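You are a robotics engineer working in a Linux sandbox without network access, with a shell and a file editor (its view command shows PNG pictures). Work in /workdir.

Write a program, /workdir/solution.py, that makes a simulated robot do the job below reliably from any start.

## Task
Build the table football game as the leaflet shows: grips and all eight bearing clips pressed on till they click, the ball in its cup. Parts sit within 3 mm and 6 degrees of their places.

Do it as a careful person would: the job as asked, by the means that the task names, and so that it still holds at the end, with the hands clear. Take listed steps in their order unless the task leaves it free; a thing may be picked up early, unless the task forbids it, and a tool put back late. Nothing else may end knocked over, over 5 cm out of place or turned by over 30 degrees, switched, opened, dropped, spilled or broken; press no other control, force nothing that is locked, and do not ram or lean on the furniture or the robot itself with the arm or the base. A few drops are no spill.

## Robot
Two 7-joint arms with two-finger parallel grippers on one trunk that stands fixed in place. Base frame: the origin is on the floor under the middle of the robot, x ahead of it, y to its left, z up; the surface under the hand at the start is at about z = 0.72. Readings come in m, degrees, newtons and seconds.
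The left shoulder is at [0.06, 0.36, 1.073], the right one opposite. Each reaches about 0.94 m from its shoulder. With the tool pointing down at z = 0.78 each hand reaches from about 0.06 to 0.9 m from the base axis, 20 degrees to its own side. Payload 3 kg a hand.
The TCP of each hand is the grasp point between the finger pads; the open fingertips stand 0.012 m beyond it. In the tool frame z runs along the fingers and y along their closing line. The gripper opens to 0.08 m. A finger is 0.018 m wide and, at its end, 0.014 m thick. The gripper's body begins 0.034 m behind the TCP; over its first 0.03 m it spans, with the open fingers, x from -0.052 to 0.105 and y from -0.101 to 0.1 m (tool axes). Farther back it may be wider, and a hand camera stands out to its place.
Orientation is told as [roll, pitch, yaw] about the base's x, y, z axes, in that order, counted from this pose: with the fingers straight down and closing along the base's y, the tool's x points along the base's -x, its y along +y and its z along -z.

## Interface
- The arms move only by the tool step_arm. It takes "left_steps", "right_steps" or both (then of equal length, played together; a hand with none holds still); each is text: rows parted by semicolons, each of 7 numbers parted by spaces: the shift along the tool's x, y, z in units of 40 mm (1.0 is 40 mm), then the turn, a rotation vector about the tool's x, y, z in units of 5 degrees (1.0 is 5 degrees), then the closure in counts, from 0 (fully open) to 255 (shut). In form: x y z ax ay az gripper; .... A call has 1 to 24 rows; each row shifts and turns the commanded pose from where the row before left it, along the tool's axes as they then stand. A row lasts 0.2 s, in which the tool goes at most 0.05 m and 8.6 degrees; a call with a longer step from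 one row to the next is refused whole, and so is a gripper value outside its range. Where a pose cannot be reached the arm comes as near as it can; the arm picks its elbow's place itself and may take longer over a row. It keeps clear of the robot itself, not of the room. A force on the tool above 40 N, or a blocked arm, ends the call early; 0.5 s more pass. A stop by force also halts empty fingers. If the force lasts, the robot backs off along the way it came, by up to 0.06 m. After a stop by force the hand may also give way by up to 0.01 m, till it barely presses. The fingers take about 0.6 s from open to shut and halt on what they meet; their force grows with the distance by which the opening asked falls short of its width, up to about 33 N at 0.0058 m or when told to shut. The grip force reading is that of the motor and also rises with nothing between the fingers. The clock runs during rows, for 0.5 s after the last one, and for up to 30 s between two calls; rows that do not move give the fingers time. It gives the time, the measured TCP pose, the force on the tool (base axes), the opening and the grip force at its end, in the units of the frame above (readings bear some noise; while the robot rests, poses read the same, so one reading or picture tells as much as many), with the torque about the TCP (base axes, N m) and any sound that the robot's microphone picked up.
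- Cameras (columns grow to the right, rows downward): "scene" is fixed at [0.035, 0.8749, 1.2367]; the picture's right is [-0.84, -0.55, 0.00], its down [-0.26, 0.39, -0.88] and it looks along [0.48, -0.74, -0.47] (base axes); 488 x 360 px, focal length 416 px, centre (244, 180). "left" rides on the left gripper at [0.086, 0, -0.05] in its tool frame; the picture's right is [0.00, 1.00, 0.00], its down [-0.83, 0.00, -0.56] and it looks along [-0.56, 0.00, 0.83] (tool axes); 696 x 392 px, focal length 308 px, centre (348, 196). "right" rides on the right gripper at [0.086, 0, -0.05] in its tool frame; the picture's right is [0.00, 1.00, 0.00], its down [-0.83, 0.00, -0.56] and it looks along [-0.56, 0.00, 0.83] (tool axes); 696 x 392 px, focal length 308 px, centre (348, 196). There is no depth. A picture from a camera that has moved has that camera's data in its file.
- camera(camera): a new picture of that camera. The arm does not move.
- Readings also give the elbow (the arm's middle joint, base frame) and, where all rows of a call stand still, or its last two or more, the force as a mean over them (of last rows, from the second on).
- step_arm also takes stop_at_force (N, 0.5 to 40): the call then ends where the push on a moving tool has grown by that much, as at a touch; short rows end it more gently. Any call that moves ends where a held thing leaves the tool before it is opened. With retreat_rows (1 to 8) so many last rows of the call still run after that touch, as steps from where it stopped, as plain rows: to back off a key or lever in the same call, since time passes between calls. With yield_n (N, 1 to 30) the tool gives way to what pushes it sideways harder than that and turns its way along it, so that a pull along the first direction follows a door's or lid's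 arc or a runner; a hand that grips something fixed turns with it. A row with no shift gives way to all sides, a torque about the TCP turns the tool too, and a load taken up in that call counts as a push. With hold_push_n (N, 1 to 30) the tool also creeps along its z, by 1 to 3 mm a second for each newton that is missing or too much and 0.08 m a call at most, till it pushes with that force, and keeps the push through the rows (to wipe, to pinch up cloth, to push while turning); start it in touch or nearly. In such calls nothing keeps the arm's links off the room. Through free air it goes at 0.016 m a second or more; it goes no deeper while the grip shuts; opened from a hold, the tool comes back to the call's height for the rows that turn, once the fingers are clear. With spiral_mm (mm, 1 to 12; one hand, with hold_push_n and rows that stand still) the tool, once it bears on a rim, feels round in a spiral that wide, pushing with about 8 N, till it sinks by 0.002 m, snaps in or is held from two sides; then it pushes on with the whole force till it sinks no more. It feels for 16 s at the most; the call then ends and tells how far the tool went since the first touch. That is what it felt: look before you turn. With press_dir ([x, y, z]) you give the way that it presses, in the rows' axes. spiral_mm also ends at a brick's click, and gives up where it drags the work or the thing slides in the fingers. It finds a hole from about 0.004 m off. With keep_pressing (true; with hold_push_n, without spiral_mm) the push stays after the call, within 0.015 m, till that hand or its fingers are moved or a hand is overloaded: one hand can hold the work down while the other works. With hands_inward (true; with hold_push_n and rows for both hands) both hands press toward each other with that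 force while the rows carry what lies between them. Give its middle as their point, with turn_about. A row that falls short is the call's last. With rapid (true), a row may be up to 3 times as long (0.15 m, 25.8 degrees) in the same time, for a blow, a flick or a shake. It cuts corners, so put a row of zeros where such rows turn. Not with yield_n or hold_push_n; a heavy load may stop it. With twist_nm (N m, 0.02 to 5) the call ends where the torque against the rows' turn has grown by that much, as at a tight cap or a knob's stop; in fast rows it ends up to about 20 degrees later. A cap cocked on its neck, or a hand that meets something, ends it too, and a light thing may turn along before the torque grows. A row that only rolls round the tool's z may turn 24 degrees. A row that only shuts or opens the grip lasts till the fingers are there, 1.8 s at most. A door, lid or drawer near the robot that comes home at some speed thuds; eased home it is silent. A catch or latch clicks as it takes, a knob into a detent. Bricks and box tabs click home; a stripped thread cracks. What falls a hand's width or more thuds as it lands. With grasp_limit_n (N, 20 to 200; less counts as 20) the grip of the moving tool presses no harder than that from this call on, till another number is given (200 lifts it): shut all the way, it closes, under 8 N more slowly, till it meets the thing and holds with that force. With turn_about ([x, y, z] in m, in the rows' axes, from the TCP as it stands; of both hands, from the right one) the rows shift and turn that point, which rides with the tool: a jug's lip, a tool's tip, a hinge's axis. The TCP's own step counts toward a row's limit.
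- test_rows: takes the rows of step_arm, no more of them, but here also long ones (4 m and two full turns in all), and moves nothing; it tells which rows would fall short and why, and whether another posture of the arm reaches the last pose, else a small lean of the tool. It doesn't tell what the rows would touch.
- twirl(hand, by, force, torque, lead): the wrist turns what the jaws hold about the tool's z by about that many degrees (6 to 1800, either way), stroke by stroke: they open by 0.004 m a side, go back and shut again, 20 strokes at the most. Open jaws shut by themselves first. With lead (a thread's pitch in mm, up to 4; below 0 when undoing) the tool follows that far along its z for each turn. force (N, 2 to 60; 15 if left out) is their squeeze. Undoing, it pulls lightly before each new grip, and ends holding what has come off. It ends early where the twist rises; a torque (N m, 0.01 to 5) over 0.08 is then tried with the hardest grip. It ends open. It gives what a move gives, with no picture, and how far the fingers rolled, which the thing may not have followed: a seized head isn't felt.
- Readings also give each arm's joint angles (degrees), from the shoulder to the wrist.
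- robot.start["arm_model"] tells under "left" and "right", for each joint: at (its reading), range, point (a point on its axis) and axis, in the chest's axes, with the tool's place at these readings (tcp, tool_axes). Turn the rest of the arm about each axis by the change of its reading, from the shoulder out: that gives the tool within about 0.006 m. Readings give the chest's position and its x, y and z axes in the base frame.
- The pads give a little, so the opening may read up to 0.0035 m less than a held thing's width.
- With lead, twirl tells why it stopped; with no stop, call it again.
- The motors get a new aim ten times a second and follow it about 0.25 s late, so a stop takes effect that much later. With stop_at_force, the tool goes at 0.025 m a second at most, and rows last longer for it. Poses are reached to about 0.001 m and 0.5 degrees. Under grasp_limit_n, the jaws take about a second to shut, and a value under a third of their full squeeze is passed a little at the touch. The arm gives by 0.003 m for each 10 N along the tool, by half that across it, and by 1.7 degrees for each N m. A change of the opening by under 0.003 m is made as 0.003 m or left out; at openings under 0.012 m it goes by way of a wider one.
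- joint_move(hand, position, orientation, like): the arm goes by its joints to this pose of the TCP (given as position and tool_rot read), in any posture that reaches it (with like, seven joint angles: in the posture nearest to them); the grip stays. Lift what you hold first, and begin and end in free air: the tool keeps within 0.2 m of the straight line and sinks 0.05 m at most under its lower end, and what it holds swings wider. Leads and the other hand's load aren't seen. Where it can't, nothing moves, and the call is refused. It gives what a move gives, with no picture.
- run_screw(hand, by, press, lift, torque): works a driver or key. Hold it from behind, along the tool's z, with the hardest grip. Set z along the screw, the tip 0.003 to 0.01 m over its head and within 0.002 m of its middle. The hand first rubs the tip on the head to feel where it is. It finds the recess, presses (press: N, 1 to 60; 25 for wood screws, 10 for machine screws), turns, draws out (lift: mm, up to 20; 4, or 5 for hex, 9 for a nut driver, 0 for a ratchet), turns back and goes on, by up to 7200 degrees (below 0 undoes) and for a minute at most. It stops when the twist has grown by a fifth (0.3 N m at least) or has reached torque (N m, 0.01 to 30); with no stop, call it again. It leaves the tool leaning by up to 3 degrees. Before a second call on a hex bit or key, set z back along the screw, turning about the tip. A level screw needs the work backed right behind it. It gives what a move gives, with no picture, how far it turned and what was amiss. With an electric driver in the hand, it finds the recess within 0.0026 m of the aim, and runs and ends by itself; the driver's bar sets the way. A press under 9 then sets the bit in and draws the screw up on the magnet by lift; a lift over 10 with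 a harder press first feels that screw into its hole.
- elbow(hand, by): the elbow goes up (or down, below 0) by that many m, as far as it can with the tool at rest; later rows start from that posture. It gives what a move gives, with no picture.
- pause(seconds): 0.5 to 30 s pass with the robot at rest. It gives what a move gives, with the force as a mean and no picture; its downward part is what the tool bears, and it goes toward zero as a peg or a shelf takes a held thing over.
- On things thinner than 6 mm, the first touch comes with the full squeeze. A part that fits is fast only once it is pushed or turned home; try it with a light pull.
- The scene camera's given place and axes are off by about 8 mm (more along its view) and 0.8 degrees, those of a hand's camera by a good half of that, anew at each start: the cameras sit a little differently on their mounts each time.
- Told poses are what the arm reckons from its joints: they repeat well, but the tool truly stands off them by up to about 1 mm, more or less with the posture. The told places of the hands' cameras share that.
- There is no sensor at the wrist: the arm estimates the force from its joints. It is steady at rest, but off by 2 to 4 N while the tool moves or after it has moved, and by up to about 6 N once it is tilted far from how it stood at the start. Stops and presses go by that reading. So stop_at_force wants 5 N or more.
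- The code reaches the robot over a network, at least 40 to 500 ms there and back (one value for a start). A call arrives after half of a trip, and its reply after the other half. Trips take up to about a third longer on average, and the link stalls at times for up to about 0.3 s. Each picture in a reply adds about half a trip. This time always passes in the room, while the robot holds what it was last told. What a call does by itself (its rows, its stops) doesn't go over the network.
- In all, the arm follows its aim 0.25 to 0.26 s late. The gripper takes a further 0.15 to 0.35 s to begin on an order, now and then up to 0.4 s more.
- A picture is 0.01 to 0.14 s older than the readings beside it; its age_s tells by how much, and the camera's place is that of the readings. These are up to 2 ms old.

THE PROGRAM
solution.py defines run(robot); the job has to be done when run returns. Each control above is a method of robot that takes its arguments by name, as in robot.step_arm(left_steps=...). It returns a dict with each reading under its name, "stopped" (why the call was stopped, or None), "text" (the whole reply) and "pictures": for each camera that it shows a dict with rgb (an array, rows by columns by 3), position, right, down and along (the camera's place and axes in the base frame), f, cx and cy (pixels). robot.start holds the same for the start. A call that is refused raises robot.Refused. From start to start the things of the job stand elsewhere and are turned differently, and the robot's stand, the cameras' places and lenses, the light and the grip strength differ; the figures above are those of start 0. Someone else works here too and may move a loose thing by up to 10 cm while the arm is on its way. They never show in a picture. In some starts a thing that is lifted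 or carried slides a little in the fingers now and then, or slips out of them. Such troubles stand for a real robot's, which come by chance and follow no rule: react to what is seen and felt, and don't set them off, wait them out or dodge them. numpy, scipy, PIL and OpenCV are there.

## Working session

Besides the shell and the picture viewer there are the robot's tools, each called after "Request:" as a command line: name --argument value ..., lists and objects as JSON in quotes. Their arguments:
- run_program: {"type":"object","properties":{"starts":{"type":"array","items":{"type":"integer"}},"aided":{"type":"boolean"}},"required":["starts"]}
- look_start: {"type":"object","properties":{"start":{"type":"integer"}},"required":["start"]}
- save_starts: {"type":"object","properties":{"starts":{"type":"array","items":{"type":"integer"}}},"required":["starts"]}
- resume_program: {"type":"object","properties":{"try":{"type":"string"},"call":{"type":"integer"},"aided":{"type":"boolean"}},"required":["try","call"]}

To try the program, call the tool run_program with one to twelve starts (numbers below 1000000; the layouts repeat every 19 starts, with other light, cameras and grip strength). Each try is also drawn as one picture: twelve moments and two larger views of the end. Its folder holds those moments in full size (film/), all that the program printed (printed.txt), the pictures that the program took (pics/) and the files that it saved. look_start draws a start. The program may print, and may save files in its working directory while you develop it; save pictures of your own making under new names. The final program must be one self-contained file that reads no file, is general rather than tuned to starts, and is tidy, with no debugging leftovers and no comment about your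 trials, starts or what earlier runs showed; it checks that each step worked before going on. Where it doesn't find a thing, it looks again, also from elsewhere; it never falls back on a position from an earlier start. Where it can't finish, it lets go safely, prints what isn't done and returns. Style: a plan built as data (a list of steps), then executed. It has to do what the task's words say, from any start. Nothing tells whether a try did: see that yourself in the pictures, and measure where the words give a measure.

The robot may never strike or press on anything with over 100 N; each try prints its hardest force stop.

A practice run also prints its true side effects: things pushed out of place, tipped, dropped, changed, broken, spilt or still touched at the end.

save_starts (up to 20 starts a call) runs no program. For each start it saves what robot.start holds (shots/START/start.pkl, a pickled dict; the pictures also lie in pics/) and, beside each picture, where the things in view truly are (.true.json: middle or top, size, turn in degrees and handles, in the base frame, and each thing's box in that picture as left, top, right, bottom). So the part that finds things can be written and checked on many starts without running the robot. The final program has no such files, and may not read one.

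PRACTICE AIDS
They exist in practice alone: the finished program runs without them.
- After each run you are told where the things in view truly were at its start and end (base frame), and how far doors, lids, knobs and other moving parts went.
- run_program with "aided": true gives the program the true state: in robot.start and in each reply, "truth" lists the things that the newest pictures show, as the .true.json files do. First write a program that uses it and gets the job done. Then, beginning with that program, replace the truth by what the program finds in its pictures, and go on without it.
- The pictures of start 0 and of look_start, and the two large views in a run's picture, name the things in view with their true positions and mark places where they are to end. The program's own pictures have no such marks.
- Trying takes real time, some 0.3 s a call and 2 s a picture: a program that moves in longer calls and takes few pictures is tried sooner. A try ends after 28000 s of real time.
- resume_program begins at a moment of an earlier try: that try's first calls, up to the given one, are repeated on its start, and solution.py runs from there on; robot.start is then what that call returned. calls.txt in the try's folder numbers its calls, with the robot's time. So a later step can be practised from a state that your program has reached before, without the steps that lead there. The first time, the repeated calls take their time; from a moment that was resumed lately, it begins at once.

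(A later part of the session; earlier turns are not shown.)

View /workdir/runs/035_start401/film.png

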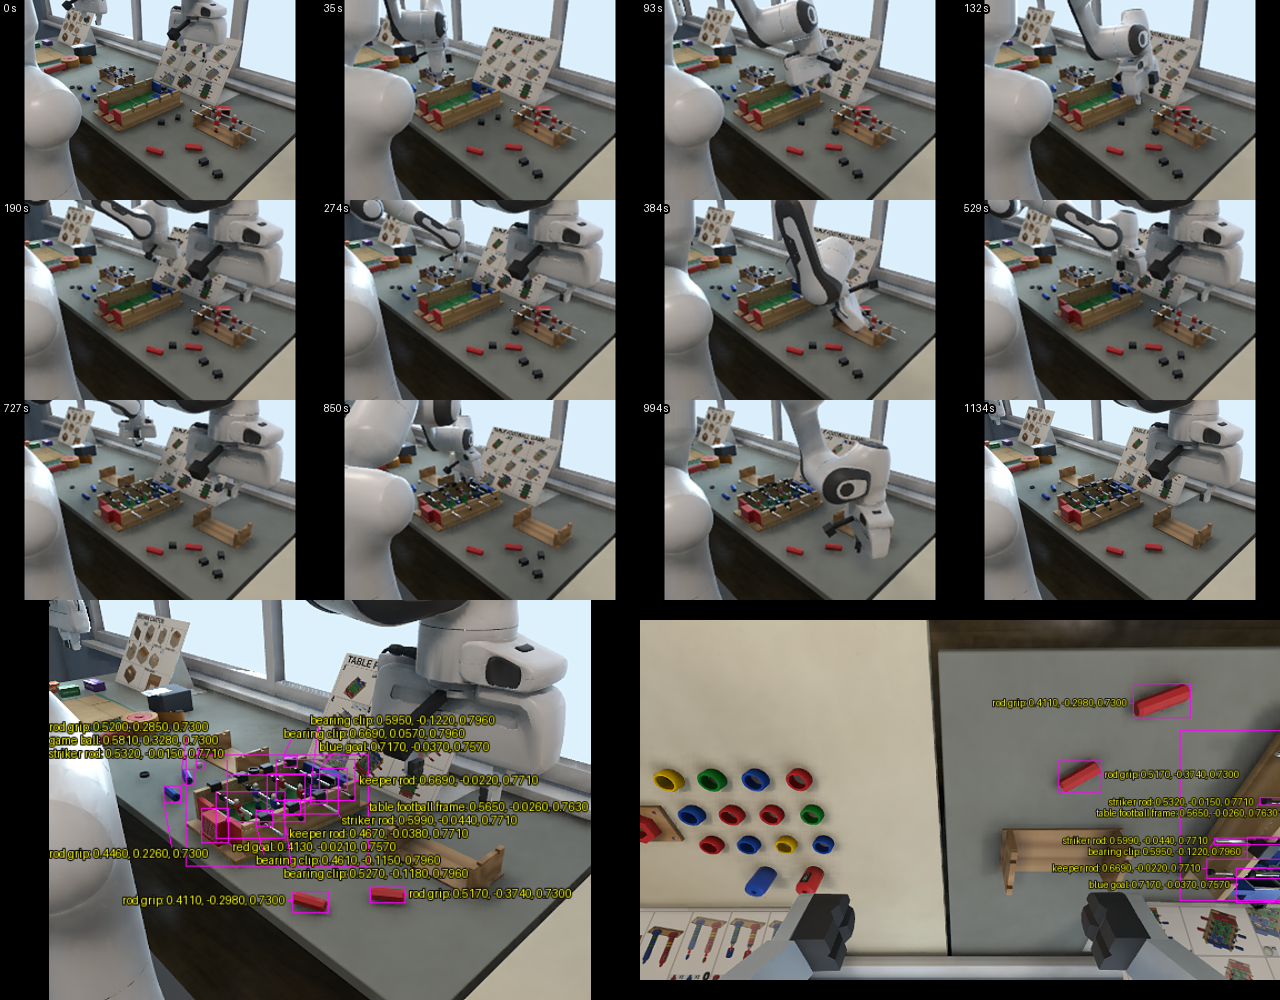

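View /workdir/runs/035_start411/film.png

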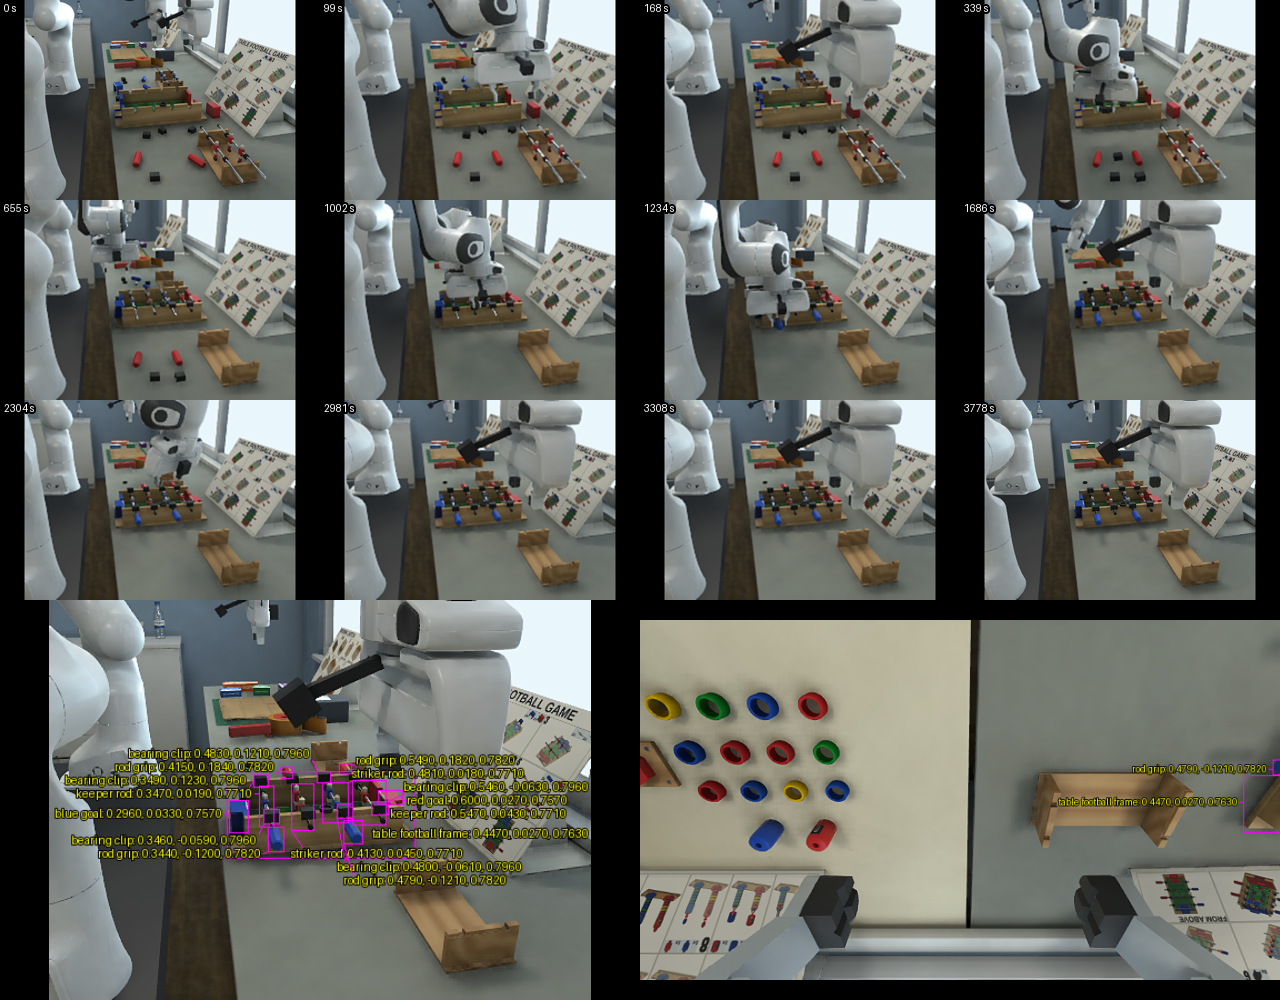

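```bash
cd /workdir; ls runs | tail -15; cmp solution.py dev/solution_035.py && echo same; cat dev/v029.py; cat dev/endcheck.py; ls runs/035_start402
```

```text
033_start214
033_start216
034_start202
035_start400
035_start401
035_start402
035_start403
035_start404
035_start405
035_start406
035_start407
035_start408
035_start409
035_start410
035_start411
same
import numpy as np
# start: frame(x,y,yaw); goals red, blue; rods: red keeper, red striker, blue striker, blue keeper; ball; grips; clips   (mm)
D={
200:"548 -52 -86|397 -65 700 -45|449 -75 583 -67 514 -46 648 -36|542 36|592 -205 458 -214 505 92 638 103|642 42 520 -148 455 -153 588 -144",
201:"598 -45 88|751 -46 446 -38|701 -32 565 -29 631 -57 498 -54|596 -133|702 107 568 110 493 -192 628 -196|562 -132 696 -136 635 48 630 -134",
202:"447 26 89|600 27 295 32|547 42 413 43 481 18 347 19|446 -61|549 181 344 -120 479 -121|412 -61 480 -62 546 -63 346 -60 549 119",
203:"640 2 -85|489 -15 792 12|542 -24 675 -12 606 7 739 21|634 89|554 -162 687 -151 728 159 594 146|748 -83 549 -100 682 -89 615 -95",
204:"603 -76 -91|451 -77 755 -82|503 -91 636 -94 569 -67 703 -69|605 10|500 -230 634 -233 706 70 572 72|705 9 567 -170 501 -169 635 -171",
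205:"480 -113 -91|327 -114 632 -119|377 -128 513 -130 446 -105 580 -106|482 -26|510 -269 377 -267 449 34 583 33|581 -28 378 -206 444 -207 512 -208",
206:"544 -2 -102|395 25 692 -37|444 2 574 -26 513 14 645 -14|562 83|415 -134 546 -162 673 122 542 150|427 -75 660 63 492 -88 596 76",
207:"569 11 -77|422 -26 719 41|478 -27 606 3 534 12 665 43|551 96|506 -163 637 -133 504 147 634 179|517 89 557 -89 583 104 493 -103",
208:"620 30 -87|469 18 772 35|521 8 654 17 586 39 719 46|615 116|529 -131 663 -122 578 177 712 185|592 -67 526 -70 659 -63 649 119",
209:"497 45 -91|345 45 650 40|398 32 531 29 464 56 597 54|498 132|394 -107 529 -110 466 195 600 193|599 131 396 -47 462 -48 530 -50",
210:"556 -83 -94|404 -76 707 -98|455 -93 588 -103 522 -72 656 -82|562 5|444 -231 578 -241 533 67 666 56|449 -170 515 -175 583 -180 596 2",
211:"566 -26 -93|414 -22 718 -37|465 -38 598 -46 533 -16 666 -22|570 62|458 -177 591 -185 673 117 539 123|461 -115 595 -122 527 -119 661 -125"}
N={'goal':[(-152.5,0),(152.5,0)],'rod':[(-100,-13),(34,-13),(-34,13),(100,13)],'ball':[(0,91)],'grip':[(-100,-151),(34,-151),(-34,151),(100,151)],
   'clip':[(x,y) for x in (-100,-34,34,100) for y in (-91,91)]}
for s,t in D.items():
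    p=[np.array(q.split(),float) for q in t.split('|')]; g=p[1].reshape(2,2); X=(g[1]-g[0])/np.linalg.norm(g[1]-g[0]); Y=np.array([-X[1],X[0]])
    o=p[0][:2]-3.2*Y; out=[]
    for (k,n),q in zip(N.items(),p[1:]):
        L=(q.reshape(-1,2)-o)@np.c_[X,Y]; out.append(f'{k} {max(np.linalg.norm(np.array(n)-l,axis=1).min() for l in L):.1f}')
    print(s,'worst mm:',' '.join(out))
print()
E={k:[] for k in N}
for s,t in D.items():
    p=[np.array(q.split(),float) for q in t.split('|')]
    yaw=np.radians(p[0][2]); X=np.array([np.cos(yaw),np.sin(yaw)]); g=p[1].reshape(2,2)
    X=(g[1]-g[0])/np.linalg.norm(g[1]-g[0]); Y=np.array([-X[1],X[0]])
    # rigid fit of the frame's axes to goals, clips and the frame's middle
    A=[];B=[]
    o=p[0][:2]-3.2*Y
    for k,q in (('goal',p[1]),('clip',p[5])):
        for l,w in zip((q.reshape(-1,2)-o)@np.c_[X,Y],q.reshape(-1,2)):
            n=np.array(N[k]); A.append(n[np.linalg.norm(n-l,axis=1).argmin()]); B.append(w)
    A=np.array(A,float);B=np.array(B); a=A-A.mean(0); b=B-B.mean(0); th=np.arctan2((a[:,0]*b[:,1]-a[:,1]*b[:,0]).sum(),(a*b).sum())
    X=np.array([np.cos(th),np.sin(th)]);Y=np.array([-X[1],X[0]]); o=B.mean(0)-A.mean(0)@np.array([X,Y]); line=''
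    for (k,n),q in zip(N.items(),p[1:]):
        L=(q.reshape(-1,2)-o)@np.c_[X,Y]; n=np.array(n)
        if k in('rod','grip'):
            e=np.array([L[np.linalg.norm(L-m,axis=1).argmin()]-m if np.linalg.norm(L-m,axis=1).min()<9 else (np.nan,np.nan) for m in n]); e[:,1]*=np.sign(n[:,1]); E[k].append(e)
            line+=f' {k} across '+' '.join(f'{v:4.1f}' for v in e[:,0])+' outward '+' '.join(f'{v:4.1f}' for v in e[:,1])
    print(s,line,' frame',np.round((p[0][:2]-o)@np.c_[X,Y],1))
for k in('rod','grip'): print(k,np.round(np.nanmean(E[k],0).T,1).tolist(),np.round(np.nanstd(E[k],0).T,1).tolist())
"""measures rods (slide, lean) and clips in the last pictures of unaided runs: endcheck.py run start x y yaw"""
import sys,glob,json; sys.path.insert(0,'/workdir/dev')
from off import *
def pics(folder,last):
    for f in sorted(glob.glob(f'/workdir/runs/{folder}/pics/*.json'),key=lambda f:int(f.split('/')[-1].split('_')[0]))[-last:]:
        d=json.load(open(f)); d['rgb']=cv2.imread(f[:-4]+'png')[:,:,::-1]; yield f.split('/')[-1][:-5],d
BUILT=[Thing(s.kind,s.team,seats(s)[0]) for s in PLAN if s.kind and s.kind!='ball']
class R: start=pickle.load(open('/workdir/shots/0/start.pkl','rb')); Refused=Exception
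def measure(folder,T0,last=14):
    shop=Builder(R); shop.built=dict(enumerate(BUILT)); shop.frame=Thing('frame','',T0); out=[]
    for name,d in pics(folder,last):
        v=View(d,np.eye(4),[]); shop.frame.T=T0
        r=fit([v],shop.frame.shape,T0,spread(6,6,1,2),(20,14,10,7,5,3,2,2),shop.game()[1:])
        if r.score<0.55 or r.count<250: continue
        shop.frame.T=r.T; rods={}
        for rod in SLOTS:
            seat=r.T@rod_seat(*rod); q=shop.fit_rod(model(*rod),seat,v); t=twist(inv(seat)@q.T); rods[rod]=(t[1]*1000,t[4]/DEG,q.score,q.count,q.T)
        out.append((name,v,r,rods))
    return shop,out
if __name__=='__main__':
    x,y,yaw=map(float,sys.argv[2:5]); shop,out=measure(sys.argv[1],shift(x/1000,y/1000,TABLE)@turn('z',yaw+90)@shift(y=-0.0034),int(sys.argv[5]))
    for name,v,r,rods in out: print(name,f'{r.score:.2f}',' | '.join(f'{k[1][0]}{k[0][0]} {a:5.1f}mm {b:5.1f}deg {c:.2f} {n:3d}' for k,(a,b,c,n,_) in rods.items()))
calls.txt
film
film.png
pics
printed.txt
solution.py
```

```bash
cd /workdir; cat runs/035_start401/printed.txt; echo ------; cat runs/035_start411/printed.txt; echo -----; ls runs/035_start401/pics | wc -l; ls runs/035_start401/film
```

```text
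make room: the right arm was stopped: stopped (right hand): the held thing left the tool; the commanded pose is now the measured one
make room: the left arm was stopped: stopped (left hand): the held thing left the tool; the commanded pose is now the measured one
press clip on the blue striker rod at the wall without the cup: the right arm was stopped: stopped (right hand): the held thing left the tool; the commanded pose is now the measured one
press clip on the blue keeper rod at the wall without the cup: there is no room to take the clip
press clip on the blue keeper rod at the wall without the cup: there is no room to take the clip
press clip on the blue keeper rod at the wall without the cup: there is no room to take the clip
press clip on the blue keeper rod at the wall without the cup: there is no room to take the clip
press clip on the blue keeper rod at the wall without the cup: there is no room to take the clip
press clip on the blue keeper rod at the wall without the cup: there is no room to take the clip
Not done: press clip on the blue keeper rod at the wall without the cup; press red grip on the red keeper rod; press red grip on the red striker rod; press blue grip on the blue striker rod; press blue grip on the blue keeper rod; straighten rods; place ball; straighten rods
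------
make room: the right arm was stopped: stopped (right hand): the held thing left the tool; the commanded pose is now the measured one
place ball: the left arm was stopped: stopped (left hand): the held thing left the tool; the commanded pose is now the measured one
place ball: no ball is to be seen
place ball: no ball is to be seen
place ball: no ball is to be seen
place ball: no ball is to be seen
place ball: no ball is to be seen
Not done: place ball; straighten rods
-----
246
00_0s.png
01_35s.png
02_93s.png
03_132s.png
04_190s.png
05_274s.png
06_384s.png
07_529s.png
08_727s.png
09_850s.png
10_994s.png
11_1134s.png
```

```bash
cd /workdir; wc -l dev/parts/*; cat dev/parts/g_shop*
```

```text
    98 dev/parts/a_geometry.py
   209 dev/parts/b_models.py
   279 dev/parts/c_vision.py
   273 dev/parts/d_find.py
   244 dev/parts/e_arm.py
   163 dev/parts/f_grasps.py
   314 dev/parts/g_shop.py
   357 dev/parts/h_handling.py
   269 dev/parts/i_builder.py
    46 dev/parts/j_plan.py
    14 dev/parts/z_debug.py
  2266 total
# ---------------------------------------------------------------- the table and what is on it

LOOSE = {"goal", "grip", "clip", "ring", "ball"}
STOCK = {("goal", "red"): 1, ("goal", "blue"): 1, ("grip", "red"): 2, ("grip", "blue"): 2, ("clip", ""): 8,
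         ("ball", ""): 1, **dict.fromkeys(SLOTS, 1)}
SAFE_LEVEL, TRAVEL_LEVEL = TABLE + 0.095, TABLE + 0.15


class Workshop:
    """Keeps track of everything on the table and moves the hands over it."""

    def __init__(self, robot):
        self.readings = dict(robot.start)
        self.hands = [Hand(robot, self.readings, side) for side in SIDES]
        self.frame = self.first_place = None
        self.built = {}      # step: its part, in the frame's axes
        self.things = []
        self.ground = None   # points that are known to lie on the table
        self.edge = 0.0      # how far ahead the table begins
        self.fallen = set()  # names of parts that may lie in any way
        self.disproved = []  # places where a close look found nothing
        self.last_trip = (self.hands[0], self.hands[0].T)
        self.bad_trips = []  # hands and poses at which the present step has had trouble
        self.upset = False

    def game(self, T=None):
        T = self.frame.T if T is None else T
        return [(self.frame.shape, T)] + [(part.shape, T @ part.T) for part in self.built.values()]

    def scene(self, without=None):
        return scene_of(thing for thing in self.things if thing is not without) + (self.game() if self.frame else [])

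    @property
    def midline(self):
        racks = [rack.T[1, 3] for rack in self.stock(("rack", ""))]
        return np.mean(racks) if len(racks) == 2 else self.frame.T[1, 3]

    def ground_with(self, points):
        """The known ground and some more points, which are kept off the neighbouring work places."""
        points = np.array(points).reshape(-1, 3)
        points[:, 1] = np.clip(points[:, 1], self.midline - 0.55, self.midline + 0.55)
        return points if self.ground is None else np.vstack([self.ground, points])

    def relief(self, without=None):
        return Relief(self.scene(without), self.ground if without is None else self.ground_with(without.middle))

    def other(self, hand):
        return self.hands[1 - self.hands.index(hand)]

    def hand_for(self, point):
        return self.hands[int(point[1] < 0)]

    # ---- moving

    def effort(self, hand, poses, room, lift=0.13):
        """room plus what it costs the arm to reach poses from above; infinite where it cannot."""
        across = -SIDES[hand.side] * poses[:, 1, 3]
        cost = room + np.where(across < 0.34, 6 * np.maximum(across - 0.1, 0), np.inf)
        for bad_hand, bad in self.bad_trips:
            alike = (poses[:, :3, :3] * bad[:3, :3]).sum((1, 2)) > 2.7
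            cost += 1.5 * (bad_hand is hand) * alike * (np.linalg.norm(poses[:, :2, 3] - bad[:2, 3], axis=1) < 0.03)
        free = np.isfinite(cost)
        if free.any():
            postures, strain = hand.chain.solve(poses[free])
            cost[free] += np.maximum(strain, hand.chain.settle(raised(poses[free], lift), postures, 12)[1])
        return cost

    @staticmethod
    def bulk(hand):
        return np.vstack([BODY, finger_points(80)] + ([at(hand.held.T, hand.held.shape.points)] if hand.held else []))

    def hover(self, hand, goal):
        """The pose over a goal at which the hand and its load pass over everything but the leaflet."""
        return raised(goal, max(0.03, SAFE_LEVEL - at(goal, self.bulk(hand))[:, 2].min()))

    def travel(self, hand, goal, alone=True, settle=True):
        """Up, over by the joints, and down to the goal."""
        if alone and not self.other(hand).parked:
            self.park(self.other(hand))
        self.last_trip = hand, goal
        relief, here, points = self.relief(), hand.aim, self.bulk(hand)
        distance, angle = gap(here, goal)
        if distance < 0.04 and angle < 20 and relief.clearance(np.array([here, goal]), points, 10).min() > 0:
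            hand.move(goal, settle=settle)
            return
        postures = np.vstack([np.radians(hand.read("joint angles")), hand.chain.solve(goal[None])[0]])
        for level in np.arange(TRAVEL_LEVEL, TABLE + 0.45, 0.025):
            ends = np.array([raised(T, max(0, level - T[2, 3])) for T in (here, goal)])
            (higher, end), strain = hand.chain.settle(ends, postures, 15)
            if level == TRAVEL_LEVEL or np.isfinite(strain[0]):
                top, start = ends[0], higher
            path = hand.chain.forward(np.linspace(start, end, 30))[0]
            if np.isfinite(strain[1]) and relief.clearance(path, points, 15).min() > 0.025:
                break
        else:
            raise Trouble(f"there is no clear way for the {hand.side} hand")
        if top[2, 3] > here[2, 3] + 0.003:
            hand.move(top)
        try:
            hand.swing_to(ends[1], end)
        except Refusal:
            for T, posture in zip(path[9::10], np.linspace(start, end, 30)[9::10]):
                hand.swing_to(T, posture)
        hand.move(goal, settle=settle)

    def park(self, hand):
        self.travel(hand, tool((0.4, SIDES[hand.side] * 0.54, 1.04)), alone=False)
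        hand.parked = True

    def hidden(self, thing, T):
        """The share of a thing that other things hide from the camera of a hand at T."""
        eye = (T @ CAMERA)[:3, 3]
        return (cast(self.scene(thing), eye, at(thing.T, thing.shape.points) - eye)[0] < 0.97).mean()

    def look_at(self, hand, target, distances, yaws, slants, subject=None):
        """A picture of a point from the handiest of some directions, or None if there is none."""
        poses = np.array([gazing(np.array(target), *way) for way in product(np.atleast_1d(distances), yaws, slants)])
        clear = self.relief().clearance(poses, self.bulk(hand), 20) > 0.03
        room = np.where(clear, 0.08 * np.arange(len(poses)), np.inf)
        if subject:
            room[clear] += [3 * self.hidden(subject, T) for T in poses[clear]]
        cost = self.effort(hand, poses, room, lift=max(0, TRAVEL_LEVEL - poses[:, 2, 3].min()))
        if cost.min() > 6:
            return None
        if not hand.held:
            hand.set_opening(0.08, now=False)
        self.travel(hand, poses[cost.argmin()])
        return hand.view()

    # ---- looking

    def survey(self):
        """Finds the frame, calibrates both cameras on it and lists what lies on the table."""
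        views = {hand: [hand.view(self.readings["pictures"][hand.side])] for hand in self.hands}
        places = [T for T in (find_frame(seen[0]) for seen in views.values()) if T is not None]
        self.frame = Thing("frame", "", places[0]) if places else None
        self.things = [find_leaflet([seen[0] for seen in views.values()], self.scene())]
        if not places:
            self.find_frame_again(self.hands[0])
        self.first_place, overviews = self.frame.T[:2, 3], []
        for hand in self.hands:
            side = SIDES[hand.side]
            views[hand] += self.calibrate(hand)
            for ahead, slants in ((-0.04, (8, 16, 24)), (0.22, (24, 32, 40))):
                target = (self.frame.T[0, 3] + ahead, side * 0.36, TABLE)
                overviews.append(self.look_at(hand, target, 0.41, (0, side * 15), slants))
            views[hand][0].T = views[hand][0].told @ hand.mount_error
        overviews, witnesses = [view for view in overviews if view], sum(views.values(), [])
        self.edge = find_edge(overviews + witnesses, self.frame)
        log('edge', self.edge)  # DBG
        self.things = []
        self.note(find_things(overviews, self.game(), {"rack"}, witnesses))
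        self.things.append(find_leaflet(overviews + witnesses, self.scene()))
        self.note(find_things(overviews, self.scene(), LOOSE, witnesses))
        self.search(lambda: all(self.missing(name) <= 0 for name in STOCK))

    def calibrate(self, hand):
        side = SIDES[hand.side]
        for _ in range(3):
            middle = self.frame.T[:3, 3]
            views = [self.look_at(hand, middle, distance, [side * yaw for yaw in yaws], slants) for distance, yaws, slants in (
                (0.27, (40, 25), (36, 45, 28)), (0.34, (0, -20), (5, 15, 25)),
                (0.27, (-85, -70), (25, 15, 35)), (0.3, (-160, -145), (10, 0, 20)))]
            views = [view for view in views if view]
            mount_error, T, worst = calibrate(views, self.frame.T)
            log('calibrated', hand.side, len(views), twist(mount_error) * 1000, T[:3, 3], heading(T), worst)  # DBG
            if len(views) > 2 and worst < 8:
                hand.mount_error, self.frame.T = mount_error, T
                return views
            self.find_frame_again(hand)
        raise Trouble(f"the {hand.side} camera could not be calibrated")

    def plausible(self, thing):
        """Whether a find lies on the work place, does not float and is no mistake that has been made before."""
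        x, y, _ = thing.middle
        near = self.edge - 0.005 < x < 1.0 and abs(y - self.midline) < (0.645 if thing.score > 0.8 else 0.58)
        again = thing.score < 0.75 and any(np.linalg.norm(thing.middle - place) < 0.015 for place in self.disproved)
        if again or not near or (thing.kind == "rack" and len(self.stock(thing.name)) > 1):
            return False
        bearers = Relief(scene_of(other for other in self.things if other.kind != "leaflet") + self.game())
        return thing.kind in MEN or bearers.clearance(thing.T[None], thing.shape.points, 3)[0] < 0.012

    def note(self, things):
        for thing in sorted(things, key=lambda thing: -thing.score):
            if self.plausible(thing):
                self.things.append(thing)
        log('noted', ' '.join(f'{t.team[:1]}{t.kind}:{t.score:.2f}@{t.T[0,3]*1000:.0f},{t.T[1,3]*1000:.0f}' + ('' if t in self.things else '(no)') for t in things))  # DBG
        if self.ground is None or not self.built:
            sure = [self.frame] + [thing for thing in self.things if thing.kind in ("rack", *LOOSE) and thing.score > 0.7]
            self.ground = self.ground_with(np.vstack([at(thing.T, thing.shape.points) for thing in sure]))
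            self.ground[:, 0] = np.maximum(self.ground[:, 0], self.edge + 0.04)

    def stock(self, name, least=0.5):
        return [thing for thing in self.things if thing.name == name and thing.score > least]

    def missing(self, name, least=0.7):
        """How many parts of a name are not accounted for."""
        return STOCK[name] - len(self.stock(name, least)) - sum(part.name == name for part in self.built.values())

    def search(self, enough, start=None, turn_by=0):
        """Looks the table over, piece by piece and outward from a point, till there is enough."""
        start = self.frame.T[:3, 3] if start is None else start
        points = self.frame.T[:2, 3] + list(product((0, -0.2, 0.2), (0.2, -0.2, 0.42, -0.42, 0)))
        for point in sorted(points, key=lambda point: np.linalg.norm(point - start[:2])):
            if enough():
                return
            self.look_again(point, turn_by)

    def look_again(self, point, turn_by=0):
        """Brings the list of things up to date around a point."""
        hand = self.hand_for(point)
        side = SIDES[hand.side]
        views = [self.look_at(hand, (*point[:2], TABLE), 0.3, [side * (yaw + turn_by) for yaw in yaws], (15, 25, 5, 35, 45))
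                 for yaws in ((-90, -70, -110), (0, 20, -20))]
        views = [view for view in views if view]
        for view in views:  # DBG
            show(view, self.scene(), 'again')  # DBG
        if any(self.frame_has_moved(view) for view in views):
            self.find_frame_again(hand)
        for thing in [thing for thing in self.things if thing.kind != "leaflet" and np.linalg.norm(thing.middle[:2] - point[:2]) < 0.25]:
            steady = thing.kind not in LOOSE and thing.name not in self.fallen
            if confirm(thing, views, self.scene(thing)) < (0.25 if steady else 0.4):
                log('gone', thing.kind, thing.T[:3, 3], thing.score)  # DBG
                self.things.remove(thing)
        for name in sorted(self.fallen):
            for _ in range(self.missing(name)):
                thing = find_fallen(views, self.scene(), *name)
                if not thing or not self.plausible(thing):
                    break
                self.examine(thing)
        self.note(find_things(views, self.scene(), {"rack"}))
        for thing in sorted(find_things(views, self.scene(), LOOSE), key=lambda thing: -thing.score):
            wanted = thing.name in STOCK and self.missing(thing.name) > 0
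            if wanted and self.fallen and self.plausible(thing):
                self.examine(thing)
            elif wanted or thing.score > 0.7:
                self.note([thing])

    def examine(self, thing):
        """Looks closely, from all round, at a part that may lie in any way, and lists what is there in its place."""
        hand, size = self.hand_for(thing.middle), np.ptp(thing.shape.points)
        self.things = [other for other in self.things if other is not thing and not (other.kind in LOOSE and overlaps(other, [thing]))]
        self.things.append(thing)
        views = [self.look_at(hand, thing.middle, np.add((0.13, 0.18, 0.23), size / 2), SIDES[hand.side] * np.add(yaw, (0, 22, -22)), (45, 33, 20), thing)
                 for yaw in (-160, -80, 0, 75)]
        self.things.remove(thing)
        views = [view for view in views if view]
        found = len(views) > 1 and find_fallen(views, self.scene(), *thing.name, thing)
        log('examined', thing.name, thing.middle, thing.rest, len(views), '->', *((found.middle, found.rest, found.score, found.lead, tilt_truth(hand, found)) if found else ()))  # DBG
        for view in views:  # DBG
            show(view, scene_of([found or thing]), f'exam{views.index(view)}')  # DBG
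        if found and self.plausible(found):
            self.things.append(found)
        else:
            self.disproved.append(thing.middle)

    def find_frame_again(self, hand):
        side = SIDES[hand.side]
        x, y = self.frame.T[:2, 3] if self.frame else (0.55, 0)
        for target, yaws in (((x, y), (-60, -90, -30, 0)), ((x, y), (0, 30)), ((0.45, 0), (-30, 0)), ((0.7, 0), (-90, -120))):
            view = self.look_at(hand, (*target, TABLE), 0.38, [side * yaw for yaw in yaws], (15, 25, 34))
            T = view and find_frame(view, self.built.values())
            if T is not None:
                self.frame = self.frame or Thing("frame", "", T)
                self.frame.T = T
                log('frame found again', T[:3, 3], heading(T))  # DBG
                return
        raise Trouble("the frame is not to be seen")

    def fit_frame(self, view, load=()):
        others = [*scene_of(self.things), *self.game()[1:], *load]
        return fit([view], self.frame.shape, self.frame.T, spread(3, 1, 0.15, 1.5), (12, 8, 5, 3, 2, 2), others)

    def frame_has_moved(self, view):
        result = self.fit_frame(view)
        return result.count > 150 and result.score < (0.5 if result.count > 300 else 0.3)

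    def measure_frame(self, hand, view):
        """The frame's pose as a close view has it, or None if the frame was not where it had been."""
        result = self.fit_frame(view, hand.load())
        if result.count < 350:
            facing = heading(hand.aim @ DOWN)
            target = (self.frame.T[:3, 3] + [*hand.aim[:2, 3], TABLE + 0.1]) / 2
            view = self.look_at(hand, target, 0.24, facing + np.array([0, 30, -30, 180]), (30, 20, 40, 10)) or view
            result = self.fit_frame(view, hand.load())
        log('frame', f'{result.score:.2f}', result.count, twist(inv(self.frame.T) @ result.T) * 1000)  # DBG
        show(view, self.game(result.T) + hand.load(), 'frame')  # DBG
        if result.score < 0.6 or result.count < 200:
            self.find_frame_again(hand)
            return None
        self.frame.T = levelled(result.T)
        return result.T

    def inspect(self, thing, view):
        """Measures a loose thing in a close view; tells whether it is there and is what it was taken for."""
        others = self.scene(thing)
        before = thing.T  # DBG

        def rough(shape, T):
            return fit([view], shape, T, spread(xy=4, yaw=10), (12, 8, 5, 3, 2), others, pose(thing.middle))

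        best = rough(thing.shape, thing.T)
        if best.score < 0.8 and thing.kind in LOOSE:
            turned = [rough(thing.shape, about(thing.middle, turn("z", yaw)) @ thing.T) for yaw in (20, -20, 45, -45, 90)]
            best = max(best, *turned, key=lambda result: result.score)
        if thing.kind == "clip":
            ring = rough(model("ring"), shift(*thing.middle[:2], TABLE))
            if ring.score > best.score:
                thing.kind, best = "ring", ring
        thing.T, thing.score = best.T, 0
        confirm(thing, [view], others)
        log('inspect', thing.kind, f'{thing.score:.2f}', f'{thing.lead:.0f}', twist(inv(before) @ thing.T) * 1000)  # DBG
        show(view, [(thing.shape, thing.T)], thing.kind)  # DBG
        return thing.score > 0.55
```

```bash
cd /workdir; cat dev/mont.py; ls runs/035_start401/pics/*.png | sed 's/.*\///' | sort -n | tr '\n' ' '; echo; grep -n -i "stopped\|left the tool" runs/035_start401/calls.txt | cut -c1-200 | head; head -c 1500 runs/035_start401/calls.txt
```

```text
import cv2,numpy as np,sys,glob
def mont(files,out,cols=2,scale=1.0,rot=True,gamma=0.75,crop=None):
    ims=[]
    for f in files:
        im=cv2.imread(f) if isinstance(f,str) else f
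        if rot: im=im[::-1,::-1]
        if crop: im=im[crop[1]:crop[3],crop[0]:crop[2]]
        im=(255*(im/255.)**gamma).astype(np.uint8)
        im=cv2.resize(im,None,fx=scale,fy=scale,interpolation=cv2.INTER_CUBIC)
        if isinstance(f,str): cv2.putText(im,f.split('/')[-1],(5,15),0,0.5,(0,255,255),1)
        ims.append(im)
    H=max(i.shape[0] for i in ims);W=max(i.shape[1] for i in ims)
    ims=[cv2.copyMakeBorder(i,0,H-i.shape[0],0,W-i.shape[1],0) for i in ims]
    while len(ims)%cols: ims.append(ims[0]*0)
    cv2.imwrite(out,np.vstack([np.hstack(ims[i:i+cols]) for i in range(0,len(ims),cols)]))
if __name__=='__main__':
    mont(sys.argv[4:],sys.argv[1],int(sys.argv[2]),float(sys.argv[3]))
000_left.png 000_right.png 000_scene.png 006_left.png 010_left.png 013_left.png 017_left.png 021_left.png 024_left.png 031_right.png 034_right.png 038_right.png 041_right.png 045_right.png 048_right.png 052_right.png 057_right.png 066_right.png 069_right.png 073_right.png 078_right.png 082_right.png 087_right.png 093_right.png 097_right.png 111_right.png 116_right.png 120_right.png 125_right.png 132_left.png 136_left.png 144_left.png 148_left.png 152_left.png 155_left.png 158_left.png 163_left.png 166_left.png 171_left.png 184_left.png 189_left.png 193_left.png 197_left.png 204_right.png 208_right.png 221_right.png 226_right.png 230_right.png 234_right.png 239_right.png 243_right.png 256_right.png 261_right.png 265_right.png 269_right.png 274_right.png 278_right.png 288_right.png 292_right.png 296_right.png 301_right.png 314_right.png 320_left.png 325_left.png 330_left.png 343_left.png 349_right.png 353_right.png 358_right.png 367_right.png 371_right.png 375_right.png 380_right.png 386_right.png 392_left.png 396_left.png 401_left.png 413_left.png 417_left.png 421_left.png 426_left.png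 432_left.png 436_left.png 440_left.png 445_left.png 473_left.png 477_left.png 483_left.png 532_left.png 536_left.png 541_left.png 569_right.png 573_right.png 578_right.png 596_right.png 600_right.png 605_right.png 621_right.png 625_right.png 632_right.png 635_right.png 638_right.png 642_right.png 646_right.png 651_right.png 655_right.png 659_right.png 664_right.png 679_right.png 683_right.png 689_right.png 705_right.png 708_right.png 712_right.png 715_right.png 720_right.png 723_right.png 727_right.png 730_right.png 734_right.png 737_right.png 742_right.png 745_right.png 
1 3.2 s joint_move
2 5.1 s step_arm
3 7.4 s joint_move
4 8.6 s step_arm
5 8.7 s camera
6 10.9 s joint_move
7 12.0 s step_arm
8 12.1 s camera
9 14.7 s joint_move
10 15.8 s step_arm
11 15.9 s camera
12 17.9 s joint_move
13 19.1 s step_arm
14 19.1 s camera
15 23.1 s joint_move
16 24.3 s step_arm
17 24.3 s camera
18 26.0 s joint_move
19 27.2 s step_arm
20 27.2 s camera
21 29.8 s joint_move
22 30.9 s step_arm
23 34.3 s joint_move
24 35.5 s step_arm
25 35.5 s camera
26 37.8 s joint_move
27 38.9 s step_arm
28 39.0 s camera
29 41.5 s joint_move
30 42.7 s step_arm
31 42.8 s camera
32 44.7 s joint_move
33 46.0 s step_arm
34 46.1 s camera
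35 50.1 s joint_move
36 51.3 s step_arm
37 51.4 s camera
38 52.9 s joint_move
39 54.1 s step_arm
40 54.1 s camera
41 73.7 s joint_move
42 75.1 s step_arm
43 75.1 s camera
44 76.6 s step_arm
45 80.8 s step_arm
46 82.6 s step_arm
47 82.7 s camera
48 84.0 s step_arm
49 84.8 s step_arm
50 87.7 s joint_move
51 88.6 s step_arm
52 91.3 s joint_move
53 93.2 s step_arm
54 93.3 s camera
55 95.7 s joint_move
56 96.8 s step_arm
57 96.9 s camera
58 108.2 s joint_move
59 109.6 s step_arm
60 109.6 s camera
61 110.7 s step_arm
62 113.9 s joint_move
63 115.0 s step_arm
64 115.1 s camera
65 116.0 s step_arm
66 118.7 s joint_move
67 120.0 s step_arm
68 120.1 s camera
69 121.2 s step_arm
70 124.1 s joint_move
71 125.2 s step_arm
72 125.3 s camera
73 131.5 s step_arm
74 137.1 s joint_move
75 138.5 s step_arm
76 138.5 s camera
77 140.2 s step_arm
78 144.4 s step_arm
79 145.
```

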